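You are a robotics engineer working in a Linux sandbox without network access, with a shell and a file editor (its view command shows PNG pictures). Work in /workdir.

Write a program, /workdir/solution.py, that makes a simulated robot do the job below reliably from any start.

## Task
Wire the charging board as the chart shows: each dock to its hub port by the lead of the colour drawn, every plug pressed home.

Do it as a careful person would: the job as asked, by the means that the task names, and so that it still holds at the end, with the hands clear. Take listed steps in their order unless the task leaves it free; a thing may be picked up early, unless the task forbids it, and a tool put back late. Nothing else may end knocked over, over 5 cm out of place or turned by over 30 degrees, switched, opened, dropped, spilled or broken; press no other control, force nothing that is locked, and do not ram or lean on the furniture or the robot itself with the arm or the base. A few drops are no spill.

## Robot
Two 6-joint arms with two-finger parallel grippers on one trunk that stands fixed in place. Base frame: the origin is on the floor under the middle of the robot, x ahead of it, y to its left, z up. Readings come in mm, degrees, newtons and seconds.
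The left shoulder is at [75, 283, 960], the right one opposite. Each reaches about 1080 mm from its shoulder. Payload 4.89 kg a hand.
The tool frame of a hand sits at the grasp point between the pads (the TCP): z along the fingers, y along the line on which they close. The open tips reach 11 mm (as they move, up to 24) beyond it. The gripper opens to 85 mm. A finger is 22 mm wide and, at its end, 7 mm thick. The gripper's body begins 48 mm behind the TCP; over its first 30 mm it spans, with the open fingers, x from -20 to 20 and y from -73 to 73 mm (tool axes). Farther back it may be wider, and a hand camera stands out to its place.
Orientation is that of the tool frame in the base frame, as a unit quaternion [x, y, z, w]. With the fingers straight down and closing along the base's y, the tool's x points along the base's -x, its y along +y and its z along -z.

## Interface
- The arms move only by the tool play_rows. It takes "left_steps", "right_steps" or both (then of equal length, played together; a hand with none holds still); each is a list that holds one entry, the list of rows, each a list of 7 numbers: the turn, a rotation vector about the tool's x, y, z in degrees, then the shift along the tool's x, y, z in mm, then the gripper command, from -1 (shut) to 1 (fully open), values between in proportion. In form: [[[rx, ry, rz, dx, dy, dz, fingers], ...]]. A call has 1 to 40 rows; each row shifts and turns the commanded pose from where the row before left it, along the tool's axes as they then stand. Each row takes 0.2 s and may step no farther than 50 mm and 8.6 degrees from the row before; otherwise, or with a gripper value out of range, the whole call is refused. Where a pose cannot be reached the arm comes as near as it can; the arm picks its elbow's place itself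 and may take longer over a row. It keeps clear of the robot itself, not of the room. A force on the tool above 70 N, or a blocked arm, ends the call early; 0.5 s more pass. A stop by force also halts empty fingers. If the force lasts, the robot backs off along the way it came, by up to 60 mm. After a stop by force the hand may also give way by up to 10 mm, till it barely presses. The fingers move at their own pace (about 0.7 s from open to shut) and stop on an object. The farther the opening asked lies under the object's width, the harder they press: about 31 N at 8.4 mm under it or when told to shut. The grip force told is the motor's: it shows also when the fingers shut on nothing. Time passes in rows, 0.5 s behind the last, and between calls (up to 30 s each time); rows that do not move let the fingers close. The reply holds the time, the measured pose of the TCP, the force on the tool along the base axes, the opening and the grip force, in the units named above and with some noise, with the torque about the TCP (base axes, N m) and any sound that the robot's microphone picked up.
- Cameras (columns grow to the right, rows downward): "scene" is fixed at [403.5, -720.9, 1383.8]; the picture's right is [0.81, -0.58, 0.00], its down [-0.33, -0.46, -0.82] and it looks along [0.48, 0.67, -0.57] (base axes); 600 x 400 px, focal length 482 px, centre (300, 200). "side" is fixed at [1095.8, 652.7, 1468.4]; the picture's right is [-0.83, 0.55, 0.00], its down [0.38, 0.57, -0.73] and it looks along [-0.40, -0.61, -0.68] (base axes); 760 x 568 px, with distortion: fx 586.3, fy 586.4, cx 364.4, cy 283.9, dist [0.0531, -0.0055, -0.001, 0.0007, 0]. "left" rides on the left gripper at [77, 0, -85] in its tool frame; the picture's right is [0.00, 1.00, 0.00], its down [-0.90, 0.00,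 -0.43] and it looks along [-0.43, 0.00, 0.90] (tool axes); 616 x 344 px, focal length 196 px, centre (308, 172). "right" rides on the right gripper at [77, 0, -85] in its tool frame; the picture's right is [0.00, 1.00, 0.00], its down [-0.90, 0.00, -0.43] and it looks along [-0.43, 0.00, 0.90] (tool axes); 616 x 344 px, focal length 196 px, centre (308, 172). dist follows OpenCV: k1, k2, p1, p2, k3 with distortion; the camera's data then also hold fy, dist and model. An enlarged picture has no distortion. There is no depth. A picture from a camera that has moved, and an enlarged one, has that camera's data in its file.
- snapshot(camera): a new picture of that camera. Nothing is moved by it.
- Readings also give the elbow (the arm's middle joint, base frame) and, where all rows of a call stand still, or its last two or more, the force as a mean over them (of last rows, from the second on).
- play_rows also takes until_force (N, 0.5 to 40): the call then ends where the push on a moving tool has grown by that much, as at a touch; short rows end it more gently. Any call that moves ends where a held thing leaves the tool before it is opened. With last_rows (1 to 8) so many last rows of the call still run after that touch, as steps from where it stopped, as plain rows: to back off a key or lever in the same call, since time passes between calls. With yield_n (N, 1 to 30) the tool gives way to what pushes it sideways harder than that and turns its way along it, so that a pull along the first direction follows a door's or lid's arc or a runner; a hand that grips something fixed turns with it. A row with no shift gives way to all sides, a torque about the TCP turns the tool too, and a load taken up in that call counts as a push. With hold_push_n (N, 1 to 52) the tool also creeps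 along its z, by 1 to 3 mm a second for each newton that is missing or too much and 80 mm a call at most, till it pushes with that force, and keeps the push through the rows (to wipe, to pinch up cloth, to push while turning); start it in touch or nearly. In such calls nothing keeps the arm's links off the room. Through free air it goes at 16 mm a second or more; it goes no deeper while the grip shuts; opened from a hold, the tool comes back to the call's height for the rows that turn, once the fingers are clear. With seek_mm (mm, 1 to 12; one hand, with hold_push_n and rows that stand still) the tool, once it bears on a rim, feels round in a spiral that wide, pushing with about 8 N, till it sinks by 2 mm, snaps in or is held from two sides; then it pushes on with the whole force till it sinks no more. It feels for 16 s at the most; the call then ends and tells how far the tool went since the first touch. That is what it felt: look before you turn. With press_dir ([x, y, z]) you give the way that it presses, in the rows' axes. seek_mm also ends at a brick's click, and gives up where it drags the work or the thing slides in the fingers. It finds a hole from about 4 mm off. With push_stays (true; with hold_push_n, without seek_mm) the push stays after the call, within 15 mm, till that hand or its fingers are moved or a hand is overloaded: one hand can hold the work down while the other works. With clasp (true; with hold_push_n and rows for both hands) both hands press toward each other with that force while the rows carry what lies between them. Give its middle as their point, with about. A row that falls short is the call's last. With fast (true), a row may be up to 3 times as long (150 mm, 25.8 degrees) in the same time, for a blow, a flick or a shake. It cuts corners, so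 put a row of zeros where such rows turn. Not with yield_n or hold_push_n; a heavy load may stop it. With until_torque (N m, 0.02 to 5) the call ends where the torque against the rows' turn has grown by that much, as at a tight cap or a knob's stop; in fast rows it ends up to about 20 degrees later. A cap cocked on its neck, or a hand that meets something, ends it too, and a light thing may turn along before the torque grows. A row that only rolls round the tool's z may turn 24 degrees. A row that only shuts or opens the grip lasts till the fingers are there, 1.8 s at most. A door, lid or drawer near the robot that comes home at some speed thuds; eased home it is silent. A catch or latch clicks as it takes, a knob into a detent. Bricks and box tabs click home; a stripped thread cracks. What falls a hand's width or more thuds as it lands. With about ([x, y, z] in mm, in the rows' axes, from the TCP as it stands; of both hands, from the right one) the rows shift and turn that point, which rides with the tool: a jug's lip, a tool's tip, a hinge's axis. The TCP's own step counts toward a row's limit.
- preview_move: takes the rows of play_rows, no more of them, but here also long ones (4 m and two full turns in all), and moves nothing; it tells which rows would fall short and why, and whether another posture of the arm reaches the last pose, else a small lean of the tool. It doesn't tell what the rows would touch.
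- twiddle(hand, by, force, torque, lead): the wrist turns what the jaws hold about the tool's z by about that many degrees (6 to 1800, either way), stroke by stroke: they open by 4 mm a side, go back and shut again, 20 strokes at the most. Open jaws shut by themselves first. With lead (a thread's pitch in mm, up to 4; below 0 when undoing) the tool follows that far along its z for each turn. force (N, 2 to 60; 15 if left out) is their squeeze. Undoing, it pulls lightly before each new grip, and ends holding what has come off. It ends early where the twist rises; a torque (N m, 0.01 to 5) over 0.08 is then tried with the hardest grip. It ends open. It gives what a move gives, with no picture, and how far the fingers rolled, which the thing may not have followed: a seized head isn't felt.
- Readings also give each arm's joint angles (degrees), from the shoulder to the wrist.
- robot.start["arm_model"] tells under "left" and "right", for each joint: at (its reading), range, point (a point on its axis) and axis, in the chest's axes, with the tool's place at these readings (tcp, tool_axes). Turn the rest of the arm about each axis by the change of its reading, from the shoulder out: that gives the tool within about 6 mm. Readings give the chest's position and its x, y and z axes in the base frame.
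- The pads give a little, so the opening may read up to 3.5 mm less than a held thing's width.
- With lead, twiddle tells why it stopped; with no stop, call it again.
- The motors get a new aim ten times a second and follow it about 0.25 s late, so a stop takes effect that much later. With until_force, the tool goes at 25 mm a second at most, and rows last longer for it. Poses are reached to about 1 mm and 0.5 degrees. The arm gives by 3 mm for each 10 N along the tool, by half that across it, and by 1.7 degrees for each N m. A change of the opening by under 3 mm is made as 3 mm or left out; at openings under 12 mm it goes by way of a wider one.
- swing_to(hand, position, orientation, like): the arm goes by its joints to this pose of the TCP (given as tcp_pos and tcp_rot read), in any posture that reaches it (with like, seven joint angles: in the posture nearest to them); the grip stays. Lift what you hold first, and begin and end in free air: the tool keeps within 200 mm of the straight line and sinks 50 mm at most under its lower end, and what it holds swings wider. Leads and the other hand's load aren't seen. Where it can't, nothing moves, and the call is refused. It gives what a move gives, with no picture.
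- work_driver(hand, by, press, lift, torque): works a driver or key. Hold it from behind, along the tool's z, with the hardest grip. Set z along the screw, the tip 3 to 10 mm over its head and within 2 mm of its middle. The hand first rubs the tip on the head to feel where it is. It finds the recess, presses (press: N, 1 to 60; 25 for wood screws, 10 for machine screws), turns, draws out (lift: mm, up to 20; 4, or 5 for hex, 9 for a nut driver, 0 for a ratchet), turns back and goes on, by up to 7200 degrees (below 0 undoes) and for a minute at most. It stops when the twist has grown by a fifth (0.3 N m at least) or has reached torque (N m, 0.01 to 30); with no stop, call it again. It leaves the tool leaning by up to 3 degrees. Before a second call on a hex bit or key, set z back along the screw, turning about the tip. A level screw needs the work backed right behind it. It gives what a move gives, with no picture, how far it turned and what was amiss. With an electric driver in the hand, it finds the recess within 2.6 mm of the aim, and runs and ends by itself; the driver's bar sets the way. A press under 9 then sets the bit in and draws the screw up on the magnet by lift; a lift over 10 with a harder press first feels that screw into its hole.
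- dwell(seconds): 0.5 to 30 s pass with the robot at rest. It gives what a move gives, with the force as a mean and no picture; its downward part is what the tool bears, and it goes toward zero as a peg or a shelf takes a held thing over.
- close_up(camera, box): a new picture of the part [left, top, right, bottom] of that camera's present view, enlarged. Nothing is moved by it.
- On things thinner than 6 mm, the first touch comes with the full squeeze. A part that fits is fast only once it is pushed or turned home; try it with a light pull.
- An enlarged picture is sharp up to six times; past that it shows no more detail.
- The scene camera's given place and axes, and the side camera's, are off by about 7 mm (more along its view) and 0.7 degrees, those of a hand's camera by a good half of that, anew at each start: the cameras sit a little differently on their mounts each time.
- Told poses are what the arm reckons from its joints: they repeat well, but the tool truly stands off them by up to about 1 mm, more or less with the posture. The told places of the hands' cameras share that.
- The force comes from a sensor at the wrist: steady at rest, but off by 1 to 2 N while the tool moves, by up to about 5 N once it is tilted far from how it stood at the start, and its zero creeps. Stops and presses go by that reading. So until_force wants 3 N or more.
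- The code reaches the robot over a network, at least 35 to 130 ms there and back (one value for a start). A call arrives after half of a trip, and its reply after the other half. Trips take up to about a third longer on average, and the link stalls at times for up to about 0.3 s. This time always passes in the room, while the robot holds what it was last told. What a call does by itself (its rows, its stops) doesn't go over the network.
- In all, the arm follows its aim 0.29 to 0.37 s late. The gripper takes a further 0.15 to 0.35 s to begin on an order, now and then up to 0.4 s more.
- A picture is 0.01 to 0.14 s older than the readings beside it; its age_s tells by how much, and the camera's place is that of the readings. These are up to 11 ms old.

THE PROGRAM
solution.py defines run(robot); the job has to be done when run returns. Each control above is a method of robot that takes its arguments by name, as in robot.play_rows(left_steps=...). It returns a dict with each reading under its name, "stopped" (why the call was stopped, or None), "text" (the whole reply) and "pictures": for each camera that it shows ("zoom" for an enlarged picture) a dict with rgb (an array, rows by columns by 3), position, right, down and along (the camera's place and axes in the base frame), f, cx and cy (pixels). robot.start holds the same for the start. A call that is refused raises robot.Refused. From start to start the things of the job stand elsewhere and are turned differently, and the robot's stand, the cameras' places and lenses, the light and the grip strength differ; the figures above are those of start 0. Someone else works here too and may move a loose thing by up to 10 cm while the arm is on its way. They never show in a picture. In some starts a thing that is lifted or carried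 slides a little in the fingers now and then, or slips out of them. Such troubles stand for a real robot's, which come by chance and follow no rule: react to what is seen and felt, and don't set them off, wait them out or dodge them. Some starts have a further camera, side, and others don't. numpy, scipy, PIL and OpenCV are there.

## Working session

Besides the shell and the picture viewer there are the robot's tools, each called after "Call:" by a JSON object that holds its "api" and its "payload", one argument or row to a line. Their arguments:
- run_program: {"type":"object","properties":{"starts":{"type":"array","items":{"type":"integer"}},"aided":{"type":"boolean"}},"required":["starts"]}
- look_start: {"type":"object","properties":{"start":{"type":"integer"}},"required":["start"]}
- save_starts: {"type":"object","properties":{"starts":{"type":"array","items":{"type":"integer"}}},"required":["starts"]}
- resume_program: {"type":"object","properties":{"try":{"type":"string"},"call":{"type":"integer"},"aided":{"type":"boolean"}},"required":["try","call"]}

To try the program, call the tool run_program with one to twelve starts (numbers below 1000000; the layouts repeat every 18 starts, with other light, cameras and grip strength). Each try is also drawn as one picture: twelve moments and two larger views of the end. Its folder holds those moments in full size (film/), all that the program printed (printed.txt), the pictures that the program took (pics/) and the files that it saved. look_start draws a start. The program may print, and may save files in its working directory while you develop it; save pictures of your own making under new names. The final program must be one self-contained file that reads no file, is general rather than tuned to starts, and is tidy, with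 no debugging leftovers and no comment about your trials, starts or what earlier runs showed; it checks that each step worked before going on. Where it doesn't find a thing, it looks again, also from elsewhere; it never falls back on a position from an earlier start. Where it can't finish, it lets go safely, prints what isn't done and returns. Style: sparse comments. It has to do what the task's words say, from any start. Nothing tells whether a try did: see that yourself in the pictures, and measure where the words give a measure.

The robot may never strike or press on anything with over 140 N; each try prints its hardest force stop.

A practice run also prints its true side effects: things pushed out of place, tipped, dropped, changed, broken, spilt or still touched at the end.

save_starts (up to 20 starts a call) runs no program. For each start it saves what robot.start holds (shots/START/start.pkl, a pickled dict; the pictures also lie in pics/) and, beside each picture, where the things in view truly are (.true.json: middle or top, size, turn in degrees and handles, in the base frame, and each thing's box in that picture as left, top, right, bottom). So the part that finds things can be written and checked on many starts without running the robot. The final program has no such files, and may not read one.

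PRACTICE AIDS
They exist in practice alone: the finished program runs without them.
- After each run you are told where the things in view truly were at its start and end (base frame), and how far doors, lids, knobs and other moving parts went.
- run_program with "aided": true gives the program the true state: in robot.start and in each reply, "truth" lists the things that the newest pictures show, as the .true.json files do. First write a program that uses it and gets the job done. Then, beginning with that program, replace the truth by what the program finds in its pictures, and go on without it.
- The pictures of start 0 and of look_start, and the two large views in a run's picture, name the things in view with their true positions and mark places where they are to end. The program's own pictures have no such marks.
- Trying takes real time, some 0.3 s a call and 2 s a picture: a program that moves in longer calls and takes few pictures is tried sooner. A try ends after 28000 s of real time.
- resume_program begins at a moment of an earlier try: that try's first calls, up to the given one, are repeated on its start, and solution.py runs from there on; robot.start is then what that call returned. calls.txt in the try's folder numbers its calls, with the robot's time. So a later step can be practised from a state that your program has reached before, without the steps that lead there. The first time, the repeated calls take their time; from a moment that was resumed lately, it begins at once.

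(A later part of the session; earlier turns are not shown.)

Call:
{"api": "run_program", "payload": {
  "starts": [24,25,28,30,32,33]
}}

```text
start 24: the program ran to its end; ended at 845 s after 390 calls; force stops 0; side effects: none; picture: runs/025_start24/film.png
truly, at the start (base frame, mm): red lead middle [659.0, -455.0, 742.0]; red plug middle [650.0, -357.0, 744.0], turned -8.0 degrees; red plug middle [692.0, -363.0, 744.0], turned -8.0 degrees; green lead middle [584.0, 321.0, 742.0]; green plug middle [594.0, 223.0, 744.0], turned -162.0 degrees; green plug middle [634.0, 236.0, 745.0], turned -162.0 degrees; blue lead middle [786.0, -430.0, 742.0]; blue plug middle [781.0, -333.0, 744.0], turned -10.0 degrees; blue plug middle [822.0, -340.0, 744.0], turned -10.0 degrees; orange lead middle [955.0, 265.0, 742.0]; orange plug middle [897.0, 187.0, 744.0], turned 156.0 degrees; orange plug middle [935.0, 169.0, 745.0], turned 156.0 degrees; purple lead middle [831.0, 267.0, 742.0]; purple plug middle [808.0, 172.0, 744.0], turned 179.0 degrees; purple plug middle [850.0, 171.0, 744.0], turned 179.0 degrees
truly, at the end (base frame, mm): red lead middle [799.0, 7.0, 826.0]; red plug middle [714.0, -18.0, 796.0], turned 90.0 degrees; red plug middle [815.0, 100.0, 796.0], turned -90.0 degrees; green lead middle [776.0, 49.0, 881.0]; green plug middle [714.0, 24.0, 796.0], turned 90.0 degrees; green plug middle [816.0, 20.0, 796.0], turned -90.0 degrees; blue lead middle [753.0, -104.0, 830.0]; blue plug middle [714.0, -144.0, 796.0], turned 90.0 degrees; blue plug middle [815.0, -60.0, 796.0], turned -91.0 degrees; orange lead middle [750.0, -98.0, 834.0]; orange plug middle [714.0, -60.0, 796.0], turned 89.0 degrees; orange plug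 middle [815.0, -140.0, 796.0], turned -91.0 degrees; purple lead middle [793.0, -132.0, 818.0]; purple plug middle [714.0, -102.0, 796.0], turned 90.0 degrees; purple plug middle [815.0, -221.0, 797.0], turned -91.0 degrees
[83 156s] !! setback the red plug needs a new grip
[83 156s] == let_hang left red
[203 435s] !! setback the blue plug needs a new grip
[203 435s] == unplug  blue
[209 444s]    ~ heard: pop
[210 444s] == let_hang right blue
[290 631s] !! setback the orange plug needs a new grip
[290 631s] == unplug  orange
[296 641s]    ~ heard: pop
[297 641s] == let_hang left orange
all leads are home
[390 845s] END pics 125 cpu 38

start 25: the program ran to its end; ended at 530 s after 253 calls; force stops 0; side effects: none; picture: runs/025_start25/film.png
truly, at the start (base frame, mm): red lead middle [581.0, -422.0, 742.0]; red plug middle [598.0, -326.0, 744.0], turned -23.0 degrees; red plug middle [637.0, -342.0, 744.0], turned -23.0 degrees; green lead middle [542.0, 251.0, 742.0]; green plug middle [554.0, 154.0, 744.0], turned -161.0 degrees; green plug middle [593.0, 167.0, 745.0], turned -161.0 degrees; blue lead middle [911.0, -392.0, 742.0]; blue plug middle [846.0, -320.0, 744.0], turned 29.0 degrees; blue plug middle [883.0, -299.0, 744.0], turned 29.0 degrees; orange lead middle [854.0, 270.0, 742.0]; orange plug middle [841.0, 173.0, 744.0], turned -176.0 degrees; orange plug middle [883.0, 176.0, 745.0], turned -176.0 degrees; purple lead middle [665.0, 272.0, 742.0]; purple plug middle [678.0, 176.0, 744.0], turned -160.0 degrees; purple plug middle [717.0, 191.0, 744.0], turned -160.0 degrees
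truly, at the end (base frame, mm): red lead middle [748.0, 7.0, 822.0]; red plug middle [664.0, -18.0, 796.0], turned 89.0 degrees; red plug middle [765.0, 100.0, 796.0], turned -89.0 degrees; green lead middle [725.0, 50.0, 881.0]; green plug middle [664.0, 24.0, 796.0], turned 90.0 degrees; green plug middle [765.0, 20.0, 796.0], turned -90.0 degrees; blue lead middle [724.0, -129.0, 838.0]; blue plug middle [663.0, -144.0, 796.0], turned -90.0 degrees; blue plug middle [765.0, -60.0, 796.0], turned 90.0 degrees; orange lead middle [744.0, -62.0, 853.0]; orange plug middle [664.0, -60.0, 796.0], turned 89.0 degrees; orange plug middle [765.0, -140.0, 796.0], turned -90.0 degrees; purple lead middle [748.0, -128.0, 821.0]; purple plug middle [664.0, -102.0, 796.0], turned 90.0 degrees; purple plug middle [765.0, -220.0, 796.0], turned -90.0 degrees
[87 184s] !! setback the fingers have closed to 15.3 mm, not on the purple plug
all leads are home
[253 530s] END pics 84 cpu 31

start 28: the program ran to its end; ended at 565 s after 251 calls; force stops 0; side effects: none; picture: runs/025_start28/film.png
truly, at the start (base frame, mm): red lead middle [483.0, -349.0, 742.0]; red plug middle [509.0, -255.0, 744.0], turned -28.0 degrees; red plug middle [546.0, -275.0, 744.0], turned -28.0 degrees; green lead middle [545.0, 370.0, 742.0]; green plug middle [493.0, 287.0, 744.0], turned 160.0 degrees; green plug middle [532.0, 273.0, 745.0], turned 160.0 degrees; blue lead middle [662.0, -381.0, 742.0]; blue plug middle [690.0, -287.0, 744.0], turned -30.0 degrees; blue plug middle [726.0, -308.0, 744.0], turned -30.0 degrees; orange lead middle [778.0, 319.0, 742.0]; orange plug middle [763.0, 222.0, 744.0], turned -177.0 degrees; orange plug middle [805.0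, 224.0, 745.0], turned -177.0 degrees; purple lead middle [644.0, 333.0, 742.0]; purple plug middle [612.0, 241.0, 744.0], turned 174.0 degrees; purple plug middle [654.0, 236.0, 744.0], turned 174.0 degrees
truly, at the end (base frame, mm): red lead middle [698.0, 57.0, 827.0]; red plug middle [614.0, 32.0, 796.0], turned 90.0 degrees; red plug middle [715.0, 150.0, 796.0], turned -90.0 degrees; green lead middle [673.0, 95.0, 884.0]; green plug middle [614.0, 74.0, 796.0], turned 90.0 degrees; green plug middle [715.0, 70.0, 796.0], turned -91.0 degrees; blue lead middle [696.0, -93.0, 842.0]; blue plug middle [614.0, -94.0, 796.0], turned 89.0 degrees; blue plug middle [715.0, -10.0, 796.0], turned -89.0 degrees; orange lead middle [692.0, -13.0, 855.0]; orange plug middle [614.0, -10.0, 796.0], turned 90.0 degrees; orange plug middle [714.0, -90.0, 796.0], turned -90.0 degrees; purple lead middle [694.0, -78.0, 822.0]; purple plug middle [614.0, -52.0, 796.0], turned 90.0 degrees; purple plug middle [715.0, -170.0, 796.0], turned -90.0 degrees
[127 290s] !! setback the blue plug is not where it was
all leads are home
[251 565s] END pics 85 cpu 32

start 30: the program ran to its end; ended at 1253 s after 557 calls; force stops 1, the hardest at 70 N; side effects: none; picture: runs/025_start30/film.png
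truly, at the start (base frame, mm): red lead middle [487.0, -443.0, 742.0]; red plug middle [515.0, -350.0, 744.0], turned -29.0 degrees; red plug middle [552.0, -370.0, 744.0], turned -29.0 degrees; green lead middle [509.0, 231.0, 742.0]; green plug middle [511.0, 133.0, 744.0], turned -167.0 degrees; green plug middle [552.0, 142.0, 745.0], turned -167.0 degrees; blue lead middle [875.0, -443.0, 742.0]; blue plug middle [803.0, -378.0, 744.0], turned 35.0 degrees; blue plug middle [837.0, -354.0, 744.0], turned 35.0 degrees; orange lead middle [726.0, 285.0, 742.0]; orange plug middle [729.0, 187.0, 744.0], turned -166.0 degrees; orange plug middle [770.0, 198.0, 745.0], turned -166.0 degrees; purple lead middle [650.0, 288.0, 742.0]; purple plug middle [638.0, 192.0, 744.0], turned -175.0 degrees; purple plug middle [680.0, 196.0, 744.0], turned -175.0 degrees
truly, at the end (base frame, mm): red lead middle [696.0, -42.0, 814.0]; red plug middle [614.0, -68.0, 796.0], turned 90.0 degrees; red plug middle [715.0, 50.0, 796.0], turned -91.0 degrees; green lead middle [667.0, -49.0, 811.0]; green plug middle [614.0, -26.0, 796.0], turned 90.0 degrees; green plug middle [715.0, -30.0, 796.0], turned -89.0 degrees; blue lead middle [689.0, -493.0, 778.0]; blue plug middle [670.0, -423.0, 752.0], turned -133.0 degrees; blue plug middle [683.0, -504.0, 744.0], turned -38.0 degrees; orange lead middle [694.0, -111.0, 845.0]; orange plug middle [614.0, -110.0, 796.0], turned 91.0 degrees; orange plug middle [715.0, -190.0, 796.0], turned -89.0 degrees; purple lead middle [698.0, -177.0, 827.0]; purple plug middle [614.0, -152.0, 796.0], turned 90.0 degrees; purple plug middle [715.0, -270.0, 796.0], turned -89.0 degrees
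tback the red plug is not in its socket
[170 381s] !! setback the blue plug needs a new grip
[170 381s] == let_hang right blue
[236 544s]    ~ heard: pop
[253 565s] == unplug  blue
[259 574s]    ~ heard: pop
[273 601s] !! setback the loose blue plug is not in sight
[286 624s] !! setback the loose blue plug is not in sight
[299 648s] !! setback the loose blue plug is not in sight
[299 648s] == lay_down right blue
[322 704s] !! setback no free way for the arms
[327 721s] !! setback no free way for the arms
[327 721s] == lay_down right blue
[385 843s] !! setback the green plug needs a new grip
[385 843s] == unplug  green
[391 853s]    ~ heard: pop
[392 853s] == let_hang left green
[433 955s] == pinch_cord  blue
[439 966s] == lay_down right blue
[468 1032s] !! setback the blue plug is not where it was
[478 1056s]    ~ left hand out of reach, approached as far as the arm can: row 9 (row 9: the arm would meet the robot's body; shor
[480 1057s]    ~ left hand out of reach, approached as far as the arm can: row 1 (row 1: the arm would meet the robot's body; shor
[483 1061s]    ~ left hand out of reach, approached as far as the arm can: row 1 (row 1: the arm would meet the robot's body; shor
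[483 1061s] !! setback the fingers have closed to 0.0 mm, not on the blue plug
[497 1085s] == let_hang right blue
[514 1136s] == let_hang left blue
[527 1185s]    ~ left hand out of reach, approached as far as the arm can: row 18 (row 18: the arm would meet the robot's body; sh
[528 1185s] !! setback the blue plug is not where it was
[536 1207s]    ~ left hand out of reach, approached as far as the arm can: row 17 (row 17: the arm would meet the robot's body; sh
[537 1207s] !! setback the blue plug is not where it was
[545 1229s]    ~ left hand out of reach, approached as far as the arm can: row 16 (row 16: the arm would meet the robot's body; sh
[547 1230s]    ~ left hand out of reach, approached as far as the arm can: row 1 (row 1: the arm would meet the robot's body; shor
[550 1234s]    ~ left hand out of reach, approached as far as the arm can: row 1 (row 1: the arm would meet the robot's body; shor
[550 1234s] !! setback the fingers have closed to 0.0 mm, not on the blue plug
  File "solution.py", line 1579, in _setback
    if LOG['n'] == MAXSET + 1: raise RuntimeError('too many setbacks')
RuntimeError: too many setbacks
giving up: too many setbacks
[550 1234s] == lay_down right blue
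not done: the blue lead (hub plug loose, dock plug loose)
[557 1253s] END pics 187 cpu 60

start 32: the program ran to its end; ended at 1080 s after 513 calls; force stops 0; side effects: cb purple lead a on the floor; cb purple lead b on the floor; picture: runs/025_start32/film.png
truly, at the start (base frame, mm): red lead middle [516.0, -296.0, 742.0]; red plug middle [544.0, -203.0, 744.0], turned -29.0 degrees; red plug middle [581.0, -223.0, 744.0], turned -29.0 degrees; green lead middle [466.0, 479.0, 743.0]; green plug middle [480.0, 383.0, 745.0], turned -161.0 degrees; green plug middle [512.0, 392.0, 745.0], turned -163.0 degrees; blue lead middle [820.0, -256.0, 742.0]; blue plug middle [765.0, -176.0, 744.0], turned 22.0 degrees; blue plug middle [804.0, -160.0, 744.0], turned 22.0 degrees; orange lead middle [699.0, 497.0, 742.0]; orange plug middle [733.0, 405.0, 744.0], turned -147.0 degrees; orange plug middle [768.0, 428.0, 745.0], turned -147.0 degrees; purple lead middle [493.0, 419.0, 743.0]; purple plug middle [534.0, 332.0, 744.0], turned -148.0 degrees; purple plug middle [567.0, 355.0, 744.0], turned -143.0 degrees
truly, at the end (base frame, mm): red lead middle [699.0, 156.0, 833.0]; red plug middle [614.0, 132.0, 796.0], turned 89.0 degrees; red plug middle [715.0, 250.0, 796.0], turned -89.0 degrees; green lead middle [775.0, -273.0, 763.0]; green plug middle [753.0, -210.0, 752.0], turned 82.0 degrees; green plug middle [730.0, -191.0, 745.0], turned -162.0 degrees; blue lead middle [675.0, 451.0, 754.0]; blue plug middle [679.0, 480.0, 744.0], turned 97.0 degrees; blue plug middle [717.0, 382.0, 751.0], turned -73.0 degrees; orange lead middle [700.0, 75.0, 821.0]; orange plug middle [614.0, 90.0, 796.0], turned 90.0 degrees; orange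 plug middle [715.0, 10.0, 796.0], turned 90.0 degrees; purple lead middle [193.0, 566.0, 7.0]; purple plug middle [266.0, 503.0, 11.0], turned 28.0 degrees; purple plug middle [53.0, 530.0, 6.0], turned -78.0 degrees
[129 258s] !! setback the purple plug needs a new grip
[129 258s] == let_hang right purple
[141 299s] !! setback the purple plug is not where it was
[142 305s]    ~ heard: thud
[150 320s] !! setback the purple plug is not where it was
[150 320s] == lay_down left purple
[173 376s] !! setback the loose purple plug hangs the wrong way round
[178 392s] !! setback the loose purple plug hangs the wrong way round
[188 415s] == let_hang right purple
[191 421s] == lay_down left purple
[199 440s] == pinch_cord  purple
[205 448s] == lay_down left purple
[223 488s] !! setback a plug has left the fingers
[236 516s]    ~ heard: thud, thud
[313 677s] !! setback the orange plug needs a new grip
[313 677s] == unplug  orange
[319 687s]    ~ heard: pop
[320 687s] == let_hang left orange
[321 693s]    ~ heard: pop
[322 695s] !! setback the arm was stopped
[322 695s] == let_hang left orange
[363 792s] == unplug  blue
[369 802s]    ~ heard: pop
[383 828s] !! setback the loose blue plug is not in sight
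[396 851s] !! setback the loose blue plug is not in sight
[409 874s] !! setback the loose blue plug is not in sight
[409 874s] == lay_down left blue
[440 931s] !! setback the loose blue plug is not in sight
[453 954s] !! setback the loose blue plug is not in sight
[453 954s] == lay_down left blue
[492 1036s]    ~ left hand out of reach, approached as far as the arm can: row 20 (row 20: the arm would meet the robot's body; sh
[492 1036s] !! setback a move was refused: row 1 steps farther than a row can; nothing moved
[493 1038s]    ~ left hand out of reach, approached as far as the arm can: row 2 (row 2: the arm would meet the robot's body; shor
[505 1058s] !! setback the loose green plug is not in sight
  File "solution.py", line 1579, in _setback
    if LOG['n'] == MAXSET + 1: raise RuntimeError('too many setbacks')
RuntimeError: too many setbacks
giving up: too many setbacks
[505 1058s] == lay_down right green
not done: the green lead (hub plug loose, dock plug loose)
not done: the blue lead (hub plug loose, dock plug loose)
not done: the purple lead (hub plug loose, dock plug loose)
[512 1080s] END pics 171 cpu 49

start 33: the program ran to its end; ended at 735 s after 316 calls; force stops 0; side effects: none; picture: runs/025_start33/film.png
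truly, at the start (base frame, mm): red lead middle [617.0, -270.0, 742.0]; red plug middle [557.0, -193.0, 744.0], turned 26.0 degrees; red plug middle [595.0, -175.0, 744.0], turned 26.0 degrees; green lead middle [515.0, 293.0, 742.0]; green plug middle [551.0, 202.0, 744.0], turned -146.0 degrees; green plug middle [586.0, 225.0, 745.0], turned -146.0 degrees; blue lead middle [648.0, -352.0, 743.0]; blue plug middle [673.0, -258.0, 745.0], turned -29.0 degrees; blue plug middle [710.0, -279.0, 744.0], turned -25.0 degrees; orange lead middle [928.0, 256.0, 742.0]; orange plug middle [889.0, 166.0, 744.0], turned 169.0 degrees; orange plug middle [931.0, 158.0, 745.0], turned 169.0 degrees; purple lead middle [698.0, 401.0, 742.0]; purple plug middle [696.0, 304.0, 744.0], turned -169.0 degrees; purple plug middle [737.0, 313.0, 744.0], turned -169.0 degrees
truly, at the end (base frame, mm): red lead middle [711.0, 116.0, 868.0]; red plug middle [664.0, 32.0, 796.0], turned -90.0 degrees; red plug middle [763.0, 147.0, 797.0], turned 90.0 degrees; green lead middle [735.0, 117.0, 818.0]; green plug middle [664.0, 74.0, 796.0], turned 90.0 degrees; green plug middle [765.0, 70.0, 796.0], turned -91.0 degrees; blue lead middle [749.0, -92.0, 842.0]; blue plug middle [664.0, -94.0, 796.0], turned 89.0 degrees; blue plug middle [765.0, -10.0, 796.0], turned -89.0 degrees; orange lead middle [736.0, -25.0, 850.0]; orange plug middle [664.0, -10.0, 796.0], turned -90.0 degrees; orange plug middle [765.0, -90.0, 796.0], turned 90.0 degrees; purple lead middle [749.0, -77.0, 831.0]; purple plug middle [664.0, -52.0, 796.0], turned 90.0 degrees; purple plug middle [765.0, -170.0, 796.0], turned -91.0 degrees
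[91 214s] !! setback the red plug needs a new grip
[91 214s] == let_hang right red
[240 592s]    ~ heard: pop
[258 619s] == press_again  red
[269 636s] == unplug  red
[275 643s]    ~ heard: pop
all leads are home
[316 735s] END pics 105 cpu 35
```

```bash
cd /workdir; grep -a "==\|open\|push\|snap\|setback\|proud\|fit 2" runs/025_start24/log.txt | sed 's/array//g; s/  */ /g' | cut -c1-175 | sed -n 1,110p
```

```text
[22 54s] == pick_up red
[27 58s] pick hub cost 0.0 slant 35 open 28.9 width 17 roll -0.00 tool [-97.31 -55.01 -0. ]
[31 67s] push 4 True nudge [-0.46 0.22 -0. ] tool [ 649.7 -374.3 762.5] err [ 1.17 -0.65 0. ] F [-1.5, 1.9, -1.8] 
[33 68s] right open 16.8 34.4 grip [-5.03 0.53 25.26] slant 34.9 front 8.1 fit True
[34 71s] == take_hanging right red
[44 92s] left open 15.2 34.9 grip [ 3.78 -0.78 18.95] slant 34.8 front 8.3 fit True
[44 92s] == plug_in left red
[48 118s] fit 2 red 13 moved [ 0.16 -1.53 0.67 -0.01 0.02 0.25] score 0.49 cov 1.00 [813.46 104.12 814.8 ] tilt 0.4 []
[48 118s] left open 15.2 34.7 grip [ 4.42 0.75 18.69] slant 34.8 front 8.1 fit True
[51 121s] push 11 True nudge [ 0.4 -0.44 0. ] tool [806.4 100.1 819.2] err [-0.32 1.13 0. ] F [-4.7, 1.3, -0.5] tip [-0.53 -0.1 0.45]
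[52 123s] push 22 True nudge 0 tool [806.2 100.2 817.4] err [-0.52 1.23 0. ] F [-3.7, 0.6, 2.5] tip [-0.63 -0.08 -1.33]
[53 125s] push 28 True nudge 0 tool [806.3 100.4 816.9] err [-0.42 1.43 0. ] F [-2.9, 0.6, 2.2] tip [-0.08 -0.1 -1.75]
[54 125s] proud red [101. 160. 0.] 5.54
[57 126s] fit 2 red 13 moved [-0.4 -0.39 0.62 -0.01 0.66 0.12] score 0.35 cov 1.00 [813.61 103.18 815.84] tilt 0.7 []
[57 126s] left open 14.8 34.8 grip [ 4.42 0.75 18.69] slant 34.8 front 8.1 fit False
[57 126s] left open 14.8 34.8 grip [ 4.28 1.11 18.65] slant 34.7 front 8.2 fit True
[60 130s] push 11 True nudge [0.43 0.66 0. ] tool [806.5 100. 816.9] err [0.06 1.18 0. ] F [-0.6, 0.9, 0.4] tip [ 0. -0.02 -1.68]
[61 132s] push 22 True nudge 0 tool [806.6 100.1 816.9] err [0.16 1.28 0. ] F [-0.8, 1.4, 2.6] tip [ 0.01 -0. -1.7 ]
[64 136s] push 11 True nudge [-0.46 0.17 0. ] tool [807.9 99.2 816.9] err [0.02 0.83 0. ] F [-1.3, 0.9, 0.7] tip [ 0.95 -0.75 -1.77]
[67 139s] push 11 True nudge [-0.11 0.52 -0. ] tool [805.2 100.2 817.8] err [0.08 1.68 0. ] F [-0.6, 1.1, 0.3] tip [-1.52 0.25 -0.82]
[70 140s] fit 2 red 13 moved [-0.35 0.09 0.44 -0.01 -0.11 -0.09] score 0.33 cov 1.00 [813.49 102.77 815.3 ] tilt 0.2 []
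[70 140s] left open 14.8 34.3 grip [ 4.28 1.11 18.65] slant 34.7 front 8.2 fit False
[70 140s] left open 14.8 34.3 grip [ 4.11 1. 18.61] slant 34.5 front 8.3 fit True
[73 144s] push 11 True nudge [0.05 0.02 0. ] tool [806.8 101.3 817.6] err [0.65 1.27 0. ] F [-1.6, 1.2, 0.4] tip [ 0.03 1.17 -0.94]
[76 148s] push 11 True nudge [ 0.12 -0.05 -0. ] tool [806.6 98.9 817.3] err [-0.12 1.45 0. ] F [-1.0, 0.9, 0.5] tip [-0.1 -1.23 -1.23]
[79 151s] push 11 True nudge [0.09 0.16 0. ] tool [809.1 100.2 817.5] err [-0.04 1.64 0. ] F [-1.4, 1.1, 0.8] tip [ 2.47 0.07 -1.01]
[82 155s] push 11 True nudge [-0.35 0.3 0. ] tool [803.9 100.7 817.6] err [0. 1.6 0. ] F [-1.1, 1.0, 0.7] tip [-2.71 0.58 -0.91]
[83 156s] !! setback the red plug needs a new grip
[83 156s] == let_hang left red
[86 182s] == take_hanging right red
[96 200s] left open 13.2 34.5 grip [ 4.79 -0.44 20.18] slant 34.6 front 6.7 fit True
[96 200s] == plug_in left red
[100 225s] fit 2 red 13 moved [-0.1 -1.53 -0.04 -0. 1.71 0.09] score 0.80 cov 1.00 [814.33 103.77 816.13] tilt 1.4 []
[100 225s] left open 13.2 34.8 grip [ 4.7 1.09 20.12] slant 32.9 front 6.7 fit True
[103 229s] push 11 True nudge [-0.01 0.51 -0. ] tool [807.1 100.1 817.4] err [0.69 0.81 0. ] F [-0.9, 1.1, -0.1] tip [ 0.26 -0.02 -2.9 ]
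[104 231s] ~ heard: snap
[104 231s] push 22 True nudge 0 tool [806.4 100.1 813.2] err [-0.01 0.81 0. ] F [-0.4, 1.2, -0.3] tip [-0.27 -0.11 -7.07]
[106 234s] == plug_in right red
[110 239s] fit 2 red 17 moved [-1.49 -0.17 -0.96 0.02 -1.97 0.07] score 0.89 cov 1.00 [717.42 -18.52 820.14] tilt 1.8 []
[110 239s] right open 16.8 34.7 grip [-6.68 0.7 24.59] slant 36.9 front 10.1 fit True
[113 243s] push 11 True nudge [-0.29 -0.26 0. ] tool [694.9 -17.9 817.5] err [ 1.46 -1.25 0. ] F [-2.3, 2.0, -1.4] tip [ 0.52 -0.03 -3.69]
[114 246s] ~ heard: snap
[114 246s] push 22 True nudge 0 tool [695.1 -17.9 812.1] err [ 1.66 -1.25 0. ] F [-1.5, 1.8, 1.4] tip [ 1.02 -0.16 -8.92]
[116 248s] == pick_up purple
[121 259s] pick hub cost 0.0 slant 35 open 28.9 width 17 roll -0.00 tool [ 89.04 -55.42 0. ]
[125 269s] push 4 True nudge [-0.32 -0.83 0. ] tool [807.4 190.8 762.1] err [0.23 1.61 0. ] F [-0.3, -0.7, 0.3] 
[127 270s] left open 16.8 34.8 grip [-5.03 1.31 25.17] slant 35.1 front 8.3 fit True
[128 273s] == take_hanging left purple
[138 294s] right open 14.8 34.7 grip [ 4.86 -0.18 20.61] slant 34.6 front 6.3 fit True
[138 294s] == plug_in right purple
[142 318s] fit 2 purple 13 moved [ 0.34 -1.23 -0.58 0.01 6.17 -0.15] score 0.69 cov 1.00 [ 817.01 -218.39 819.69] tilt 6.6 []
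[142 318s] right open 14.8 34.8 grip [ 4.58 1.05 21.21] slant 28.4 front 5.5 fit True
[145 322s] push 11 True nudge [-0.5 -0.26 -0. ] tool [ 809.4 -220.3 822.7] err [ 0.43 -0.37 0. ] F [-2.0, 2.2, 1.9] tip [-0.38 -0.22 -0.8 ]
[146 324s] push 22 True nudge 0 tool [ 810. -219.9 822.3] err [1.03 0.03 0. ] F [-2.0, 1.7, 3.6] tip [ 0.37 0.18 -1.18]
[149 325s] fit 2 purple 13 moved [-0.79 -0.27 0.82 0.02 -1.77 0.03] score 0.82 cov 1.00 [ 815.96 -220. 817.7 ] tilt 1.3 []
[149 325s] right open 14.5 34.1 grip [ 4.92 1.32 20.13] slant 30.2 front 6.4 fit True
[152 329s] push 11 True nudge [0.11 0.39 0. ] tool [ 810.1 -221. 822.1] err [ 0.81 -0.86 0. ] F [-1.7, 1.3, 1.2] tip [ 0.11 -0.65 -0.44]
[153 331s] push 22 True nudge 0 tool [ 810.9 -220.2 818.3] err [ 1.61 -0.06 0. ] F [-1.3, 1.6, 1.4] tip [ 1.08 0.22 -4.21]
[154 333s] ~ heard: snap
[154 333s] push 28 True nudge 0 tool [ 810.3 -220. 815.3] err [1.01 0.14 0. ] F [-1.8, 2.6, 4.0] tip [ 0.62 0.26 -7.19]
[156 336s] == plug_in left purple
[160 342s] fit 2 purple 17 moved [ 2.08 0.48 2.22 0.01 -10.4 -0.03] score 0.89 cov 1.00 [ 712.74 -100.91 815.41] tilt 10.4 []
[160 342s] left open 16.8 35.2 grip [-2.01 0.83 25.59] slant 45.5 front 8.2 fit True
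[163 346s] push 11 True nudge [-0.25 0.15 0. ] tool [ 692.9 -102.2 815.6] err [ 1.73 -0.37 0. ] F [-0.9, 1.1, -1.0] tip [-0.05 -0.29 -4.54]
[164 348s] ~ heard: snap
[164 348s] push 22 True nudge 0 tool [ 693.2 -102.3 811. ] err [ 2.03 -0.47 0. ] F [-1.6, 1.4, 0.7] tip [ 0.19 -0.33 -9.17]
[166 351s] == pick_up blue
[171 360s] pick hub cost 0.0 slant 35 open 28.9 width 17 roll -0.00 tool [-99.5 -54.54 0. ]
[175 368s] push 4 True nudge [-1.04 2.55 -0. ] tool [ 779. -348. 763.2] err [ 0.87 -2.02 0. ] F [-0.6, 0.9, -2.0] 
[177 369s] right open 16.8 34.9 grip [-5.68 0.45 23.84] slant 35.5 front 9.8 fit True
[178 372s] == take_hanging right blue
[188 394s] left open 13.2 35.0 grip [ 4.53 -0.78 20.45] slant 34.6 front 6.6 fit True
[188 394s] == plug_in left blue
[192 419s] fit 2 blue 13 moved [-0.16 -1.56 0.15 -0.01 1.29 0.1 ] score 0.78 cov 1.00 [815.3 -56.63 816.94] tilt 1.3 []
[192 419s] left open 13.2 34.8 grip [ 4.56 0.78 20.24] slant 33.3 front 6.7 fit True
[195 423s] push 11 True nudge [-0.29 -0.11 -0. ] tool [806.1 -60. 816.5] err [ 0.93 -0.21 0. ] F [0.0, 0.5, -0.5] tip [-0.27 -0.43 -3.72]
[196 425s] ~ heard: snap
[196 425s] push 22 True nudge 0 tool [806.2 -59.9 813.1] err [ 1.03 -0.11 0. ] F [-1.1, 1.5, 2.2] tip [-0.24 -0.4 -7.13]
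[198 428s] == plug_in right blue
[202 434s] fit 2 blue 17 moved [-0.89 -0.35 -0.94 -0.01 -4.38 0.06] score 0.91 cov 1.00 [ 717.15 -143.68 820.3 ] tilt 4.7 []
[202 434s] right open 16.8 34.9 grip [-6.96 0.8 23.67] slant 39.9 front 11.8 fit False
[203 435s] !! setback the blue plug needs a new grip
[203 435s] == unplug blue
[205 440s] proud blue [101. 0. 0.] -0.52
[208 443s] left open 13.2 35.1 grip [ 4.91 1.05 19.46] slant 34.8 front 7.2 fit True
[210 444s] left open 13.2 35.0 grip [ 4.46 1.13 18.97] slant 34.6 front 7.9 fit True
[210 444s] == let_hang right blue
[213 468s] == take_hanging left blue
[223 490s] right open 16.8 34.9 grip [ 3.87 0.6 17.63] slant 34.6 front 9.3 fit True
[223 490s] == plug_in left blue
[227 511s] fit 2 blue 13 moved [ 0. 0. 0. -0. 0. 0.] score 0.00 cov 0.99 [815.05 -57.89 815.74] tilt 0.2 []
[227 511s] left open 12.8 34.5 grip [ 4.46 1.13 18.97] slant 34.6 front 7.9 fit False
[227 511s] left open 12.8 34.5 grip [ 5.04 0.85 19.1 ] slant 34.7 front 7.4 fit True
[230 515s] push 11 True nudge [ 0.23 -0.07 -0. ] tool [807.8 -59.8 816.1] err [1.07 0.41 0. ] F [-0.6, 0.8, -0.4] tip [ 0.44 -0.19 -3.36]
[231 517s] ~ heard: snap
[231 517s] push 22 True nudge 0 tool [807.1 -59.9 812.5] err [0.37 0.31 0. ] F [-0.5, 1.0, 0.4] tip [ 0.13 -0.22 -6.88]
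[233 520s] == plug_in right blue
[237 526s] fit 2 blue 17 moved [-0.11 -0.11 0.19 0. 0.98 -0.01] score 0.47 cov 1.00 [ 716.63 -143.1 819.7 ] tilt 1.0 []
[237 526s] right open 16.8 34.5 grip [ 3.96 0.71 17.43] slant 33.6 front 9.4 fit True
[240 530s] push 11 True nudge [0.25 0.45 0. ] tool [ 708.9 -144.2 818.9] err [1.61 0.09 0. ] F [-1.8, 1.3, 0.9] tip [ 0.04 0.05 -3.55]
[241 532s] ~ heard: snap
[241 532s] push 22 True nudge 0 tool [ 708.6 -144.1 813.5] err [1.31 0.19 0. ] F [-2.1, 0.7, 1.5] tip [-0.02 0.07 -8.91]
[243 534s] == inspect
[245 538s] proud red [101. 160. 0.] 0.2
[247 541s] proud red [ 0. 42. 0.] 0.12
[247 541s] proud purple [ 0. -42. 0.] 0.12
[249 543s] proud blue [ 0. -84. 0.] -0.2
[251 545s] proud blue [101. 0. 0.] -0.58
[253 547s] proud purple [ 101. -160. 0.] -0.25
[253 547s] == pick_up orange
```

```bash
cd /workdir && for r in 24 25 28 30 32 33; do echo "## $r"; grep -a -A6 "== take_hanging" runs/025_start$r/log.txt | grep -a "find_plugs \[(\|fit 1\|open\|closed" | sed 's/array//g; s/  */ /g' | cut -c1-150 | awk '/find_plugs/{printf "\n%s",$0;next} /open/{printf " | open %s",$5;next} /closed/{printf " | CLOSED";next} {sub(/.*moved/,"");sub(/cov.*/,""); if(!done[NR]) printf " |%s",$0}' | cut -c1-230; echo; done
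```

```text
## 24

[39 88s] find_plugs [(13, ([705.94, -3.24, 984.91]), 173, ([-1. , -0.02]), 0.88, 1.0)] [] | [ 0. 0.17 -0.17 0.12 0.34 -0.52] score 0.82  | [ 0.01 0.78 0.44 -0.01 0.06 -0.03] score 0.66  | open 15.2
[91 195s] find_plugs [(13, ([701.88, 5.11, 981.7 ]), -173, ([-1. , 0.06]), 0.95, 1.0)] [] | [ 0.01 -0.04 0.3 -0.47 -0.04 -0.23] score 0.99  | [ 0.02 0.44 0.21 -0. 0.13 -0.03] score 1.00  | open 13.2
[133 289s] find_plugs [(13, ([715.42, -4.06, 989.34]), 2, ([-1. , 0.04]), 0.85, 1.0)] [] | [-0.01 -0.6 -1.33 0.74 0.45 -0.05] score 0.86  | [ 0. 0.18 -0.1 0.01 0.08 -0.07] score 0.79  | open 14.8
[183 388s] find_plugs [(13, ([708.02, 13.09, 983. ]), -167, ([-1. , -0.05]), 0.9, 1.0)] [] | [ 0.01 0.11 0.4 -1.29 -0.07 0.21] score 0.99  | [ 0.01 0.78 -0.02 -0. 0.19 -0.1 ] score 0.92  | open 13.2
[218 481s] find_plugs [(17, ([726.74, -14.87, 993.86]), -110, ([-0.93, -0.02]), 0.82, 0.8)] [] | [ 0.03 -0.29 0.11 0.13 0.01 0.1 ] score 0.96  | [-0. -0.6 -0.71 -0. 0.19 0.01] score 0.84  | open 16.8
[270 583s] find_plugs [(11, ([712.23, -9.35, 982.45]), -20, ([-1. , 0.05]), 0.81, 1.0)] [] | [ 0. -0.72 -0.38 -1.82 -0.02 0.47] score 0.88  | [ 0.01 0.13 0.06 -0. 0.09 0.04] score 0.96  | open 11.2
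[305 678s] find_plugs [(17, ([720.93, 17.02, 994.58]), 107, ([-0.97, -0.05]), 0.88, 0.8)] [] | [ 0.02 -0.07 0.07 1.4 0.15 -0.23] score 0.97  | [ 0.03 -0.97 0.27 0.01 0.09 0.03] score 0.96  | open 17.2
[355 777s] find_plugs [(11, ([712.38, -10.15, 984.26]), -20, ([-1. , 0.06]), 0.93, 1.0)] [] | [-0.02 -2.15 -3.44 -0.88 0.23 0.02] score 0.98  | [-0. 0.09 -0.37 -0. 0.14 0.05] score 1.00  | open 11.2

## 25

[39 87s] find_plugs [(13, ([687.43, -3.81, 986.26]), 175, ([-1. , -0.03]), 0.88, 1.0)] [] | [ 0.02 0.25 0.63 -0.2 0.31 -0.22] score 0.83  | [-0. 0.88 -0.21 -0.01 0.19 -0.05] score 0.69  | open 14.8
[81 177s] find_plugs [(13, ([695.27, 1.4 , 986.72]), 5, ([-1. , 0.03]), 0.8, 1.0)] [] | [ 0. 0.1 -0.04 1.38 0.45 -0.21] score 0.85  | CLOSED | CLOSED
[92 198s] find_plugs [(13, ([694.26, -1.36, 986.67]), -13, ([-1. , 0.03]), 0.92, 1.0)] [] | [ 0. 0.33 0. 0.84 -0.12 0.04] score 0.99  | [ 0.01 0.5 0.35 0. 0.02 -0.1 ] score 0.93  | open 12.7
[134 286s] find_plugs [(17, ([670.19, 11.93, 984.79]), 160, ([-1. , 0.07]), 0.76, 0.97)] [] | [-0.04 0.14 -3.47 -2.02 0.1 -0.75] score 0.98  | [ 0. 1.01 -0.08 -0.01 -0.07 0.04] score 0.81  | open 17.2
[176 376s] find_plugs [(11, ([697.47, -9.19, 987.98]), -25, ([-1. , 0.07]), 0.84, 1.0)] [] | [-0.01 -1.95 -1.72 -1.58 0.06 -0.05] score 0.91  | [-0.02 0.27 -0.95 0.01 0.22 -0.17] score 0.92  | open 11.2
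[218 464s] find_plugs [(11, ([694.84, -9.03, 982.94]), -34, ([-1. , 0.08]), 0.85, 1.0)] [] | [-0.01 -2.26 -1.21 -0.1 0.11 -0.08] score 0.79  | [-0.02 -0.2 -1.45 0. 0.24 -0.03] score 0.98  | open 10.8

## 28

[39 96s] find_plugs [(13, ([636.44, 1.11, 985.56]), -179, ([-1. , -0.04]), 0.92, 1.0)] [] | [ 0.01 0.08 0.22 -1.3 0.08 0.29] score 0.94  | [ 0.05 1.16 1.6 0. -0.04 -0.18] score 0.85  | open 13.1
[81 190s] find_plugs [(13, ([645.87, -2.74, 987.83]), -7, ([-1. , 0.03]), 0.95, 1.0)] [] | [ 0.01 -0.45 0.51 1.95 -0.02 -0.14] score 0.97  | [ 0.03 0.29 1.11 -0. -0.05 0.01] score 0.96  | open 12.8
[125 288s] find_plugs [(13, ([631.2 , 41.46, 991.18]), -154, ([-0.99, -0.04]), 0.61, 1.0)] [] | [-0.01 4.07 0.32 -0.6 -0.01 0.17] score 0.19 
[132 304s] find_plugs [(13, ([638.01, 10.97, 986.33]), -168, ([-1. , -0.04]), 0.89, 1.0)] [] | [ 0. 0.05 -0.35 -1.12 -0.05 0.46] score 0.99  | [-0.02 1.14 -1.36 0. 0.28 -0.21] score 0.89  | open 12.8
[174 402s] find_plugs [(11, ([645.14, -8.28, 989.33]), -27, ([-1. , 0.07]), 0.91, 1.0)] [] | [-0.01 -1.96 -1.8 0.4 0.09 0.04] score 0.88  | [-0.08 0.46 -3.2 -0. 0.35 -0.05] score 0.91  | open 10.9
[216 494s] find_plugs [(11, ([643.05, 1.33, 984.46]), -32, ([-1. , 0.04]), 0.89, 1.0)] [] | [ 0.03 2.07 1.59 -2.25 -0. 0.74] score 0.86  | [-0.04 0.41 -2.08 -0. 0.32 -0.07] score 0.96  | open 11.2

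## 30

[39 94s] find_plugs [(13, ([639.52, 0.23, 986.76]), 173, ([-1. , -0.03]), 0.83, 1.0)] [] | [ 0.01 0.27 0.31 -0.64 0.27 0.07] score 0.83  | [ 0.01 -0.09 0.21 -0.01 0.01 0.02] score 0.79  | open 15.1
[76 172s] find_plugs [(13, ([625.84, 33.48, 985.72]), 174, ([-1. , 0.01]), 0.96, 0.9)] [] | [ 0.01 -0.08 0.35 -0.19 -0.04 -0.13] score 0.99  | [ 0. -0.2 -0.44 -0. 0.11 -0.03] score 0.97  | open 13.0
[118 260s] find_plugs [(13, ([643.93, -1.81, 988.6 ]), 1, ([-1. , 0.04]), 0.81, 1.0)] [] | [ 0.01 -0.29 0.62 0.59 0.57 -0.23] score 0.84  | [ 0.05 0.7 1.97 -0. -0.26 -0.1 ] score 0.83  | open 13.3
[160 352s] find_plugs [(17, ([630.91, 0.96, 984.53]), 161, ([-1. , 0.04]), 0.86, 1.0)] [] | [ 0.04 0.89 1.72 -2.14 0. -0.07] score 0.97  | [ 0.02 -0.03 -0.04 -0. 0.03 -0.02] score 0.88  | open 17.3
[178 415s] find_plugs [(13, ([631.87, -2.08, 995.44]), -57, ([-0.89, -0.12]), 0.89, 0.65)] [] | [-0.02 0.15 -1.69 -0.74 -0.19 -0.37] score 0.99  | [ 0.01 0.85 0.28 0. 0.01 -0.01] score 0.92  | open 13.3
[220 503s] find_plugs [(11, ([644.28, -3.47, 989.54]), -21, ([-1. , 0.07]), 0.87, 1.0)] [] | [ 0. -1.56 -0.09 -0.88 0.09 -0.33] score 0.89  | [ 0.03 1.06 0.86 -0.01 -0.03 -0. ] score 0.88  | open 10.8
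[322 704s] find_plugs [(13, ([ 618.26, 15.57, 1015.31]), 171, ([-0.46, 0.26]), 0.71, 1.0)] []
[327 721s] find_plugs [(13, ([ 617.03, 12.11, 1015.15]), 171, ([-0.47, 0.26]), 0.81, 1.0)] []
[355 787s] find_plugs [(11, ([640.21, -11.11, 985.51]), -19, ([-1. , 0.06]), 0.94, 1.0)] [] | [-0.02 -2.24 -2.78 -1.12 0.17 -0.41] score 0.98  | [ 0.01 0.98 -0.13 0. 0.01 -0.1 ] score 0.89  | open 10.8
[400 889s] find_plugs [(17, ([659.37, 13.57, 994.56]), 103, ([-0.94, -0.03]), 0.85, 0.8)] [] | [ 0.05 -0.2 1.51 1.01 -0.01 -0.52] score 0.96  | [-0.01 -1.03 -0.93 -0. 0.26 0.17] score 0.77  | open 17.3
[466 1029s] find_plugs [(13, ([ 664.74, 19.54, 1040.3 ]), -31, ([-0.55, 0.13]), 0.56, 0.9)] []
[477 1053s] find_plugs [(13, ([ 665.38, 21.87, 1039.37]), 142, ([-0.52, 0.41]), 0.59, 1.0)] []
[492 1080s] find_plugs [(13, ([ 668.23, 20.09, 1038.13]), 137, ([-0.58, 0.14]), 0.66, 0.78)] []
[509 1130s] find_plugs [(17, ([ 647.04, -6.37, 1022.08]), -46, ([-0.89, -0.02]), 0.71, 0.3)] []
[509 1130s] find_plugs [(17, ([ 647.17, -5.1 , 1022.05]), -51, ([-0.89, -0.04]), 0.71, 0.2)] [] | [-0.04 0.1 -2.96 -0.34 -0.08 -0.75] score 1.00  | [-0. 0.88 -0.22 0. -0.02 -0.14] score 0.98  | open 16.9
[526 1180s] find_plugs [(13, ([ 647.89, 30.83, 1025.58]), 154, ([-0.77, -0.35]), 0.73, 0.5)] []
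[526 1180s] find_plugs [(13, ([ 646.9 , 30.98, 1027.04]), 150, ([-0.75, -0.26]), 0.77, 0.5)] [] | [-0. 0. -0. 0. 0. -0.] score 0.25 
[535 1202s] find_plugs [(13, ([ 650.45, 20.55, 1025.51]), 153, ([-0.78, -0.3 ]), 0.82, 0.49)] []
[535 1202s] find_plugs [(13, ([ 649.82, 21.5 , 1026.01]), 151, ([-0.78, -0.26]), 0.78, 0.5)] [] | [ 0.01 -0.35 0.6 0.14 -0.25 0.43] score 0.26 
[544 1224s] find_plugs [(13, ([ 651.02, 20.56, 1025.44]), 156, ([-0.77, -0.32]), 0.81, 0.4)] []
[544 1224s] find_plugs [(13, ([ 649.98, 21.57, 1026.11]), 148, ([-0.78, -0.28]), 0.7, 0.5)] [] | [ -0.01 8.33 3.26 -20.57 6.65 -6.64] score 0.70 

## 32

[39 88s] find_plugs [(13, ([641.68, 8.04, 985.66]), 5, ([-1. , 0.04]), 0.91, 1.0)] [] | [ 0.02 -0.06 0.86 -1.38 0.16 0.08] score 0.92  | [ 0.05 0.26 1.76 0. -0.08 -0.18] score 0.87  | open 13.2
[81 181s] find_plugs [(13, ([664.31, -28.14, 981.55]), -41, ([-1. , -0.01]), 0.74, 0.3)] [] | [ 0.03 -1.09 3.81 0.35 -0.68 0.37] score 0.92  | [-0.02 -0.31 -0.58 0. 0.08 -0.07] score 0.82  | open 12.8
[139 296s] find_plugs [(13, ([641.11, 3.97, 969.6 ]), -124, ([-0.87, -0.33]), 0.61, 0.03)] [] | [ 0. 0. 0. -0. 0. -0.] score 0.25 
[148 317s] find_plugs [(13, ([642.74, -23.95, 984.93]), -166, ([-0.93, 0.18]), 0.7, 0.55)] [] | [-0.01 -0.68 -0.53 0.1 -0.01 -0.15] score 0.16 
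[173 376s] find_plugs [(17, ([ 649.75, -10.4 , 1003.38]), -62, ([-0.69, 0.43]), 0.75, 1.0)] []
[178 392s] find_plugs [(17, ([ 651.35, -8.62, 1005.34]), -71, ([-0.7 , 0.49]), 0.68, 0.95)] []
[183 407s] find_plugs [(17, ([ 651.86, -9.2 , 1003.77]), -89, ([-0.69, 0.65]), 0.65, 1.0)] [] | [ 0.02 0.69 -0.85 -1.91 0.02 0.29] score 0.53  | [ 0. 0.05 0.27 -0. -0.02 0.04] score 0.14  | open 19.2
[228 498s] find_plugs [(13, ([ 803.75, -160.05, 743.16]), -159, ([-0.04, -0.16]), 0.82, 1.0), (17, ([ 764.32, -175.69, 745.61]), -159, ([-0.02, 0.34]) | open cost | [ 0.53 0.53 0. -0.02 -0. 1.01] score 0.94 
[240 527s] find_plugs [(17, ([621.51, 10.36, 984.97]), 162, ([-1. , 0.05]), 0.92, 1.0)] [] | [ 0.02 0.4 -0.46 -1.1 0.17 -0.05] score 0.99  | [ 0.03 -0.44 0.19 -0. 0.04 -0.04] score 0.93  | open 17.2
[283 620s] find_plugs [(11, ([ 631.77, -3.15, 1019.71]), -112, ([-0.7, -0.5]), 0.72, 0.44)] [] | [-0.01 0.14 -1.16 0.39 0.2 -0.55] score 0.86  | [ 0.02 -0.9 0.6 0. -0.12 0.04] score 0.87  | open 11.2
[330 731s] find_plugs [(17, ([ 643.64, 39.96, 1002.05]), 155, ([-1. , -0.07]), 0.94, 0.9)] [] | [ 0.01 -0.14 0.14 -0.72 -0.04 -0.06] score 0.96  | [ 0.01 -0.3 -0.25 0.01 0.11 -0.13] score 0.87  | open 17.2

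## 33

[39 92s] find_plugs [(13, ([693.86, -1.17, 988.78]), 5, ([-1. , 0.03]), 0.82, 1.0)] [] | [ 0.04 -0.12 2.84 1.42 0.28 -0.21] score 0.83  | [ 0. 0.35 0.14 0.01 0.01 -0.05] score 0.76  | open 15.2
[81 185s] find_plugs [(17, ([671.84, 6.96, 980.05]), 159, ([-1. , 0.06]), 0.87, 0.9)] [] | [-0. 0.09 -0.67 -2.56 -0.01 0.38] score 0.97  | [ 0.03 1.22 0.75 -0.01 -0.05 0.08] score 0.94  | open 16.7
[99 256s] find_plugs [(13, ([673.8 , -4.08, 994.9 ]), -61, ([-0.87, -0.08]), 0.95, 0.6)] [] | [-0.02 -3.1 -0.3 0.16 -0.4 -1.81] score 0.97  | [-0.05 0.04 -1.56 0. 0.18 -0.03] score 0.93  | open 13.1
[141 358s] find_plugs [(13, ([695.48, 1.03, 989.11]), 175, ([-1. , -0.03]), 0.84, 1.0)] [] | [ 0. -0. -0.08 -0.85 0.24 0.21] score 0.82  | [ 0.12 1.34 0.16 -0.11 1.07 0.46] score 0.76  | open 14.8
[183 456s] find_plugs [(17, ([673.69, -2.14, 985.46]), -164, ([-1. , 0.05]), 0.84, 1.0)] [] | [ 0.04 0.79 2.25 -0.27 0.08 -0.03] score 0.99  | [ 0.03 0.22 0.86 -0. -0.08 0.04] score 0.87  | open 16.7
[225 551s] find_plugs [(11, ([694.93, -11.49, 984.37]), -23, ([-1. , 0.06]), 0.93, 1.0)] [] | [-0.01 -2.23 -1.86 -1.42 0.13 0.05] score 0.97  | [-0.02 0.22 -0.94 0. 0.2 -0.06] score 0.96  | open 11.2
[281 661s] find_plugs [(13, ([670.14, -27.85, 989.36]), -29, ([-0.98, -0.01]), 0.96, 0.79)] [] | [-0. -0.1 -0.25 1.36 0.14 -0.36] score 0.93  | [-0.01 -0.01 -0.22 0. -0.15 0.1 ] score 0.89  | open 12.7
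```

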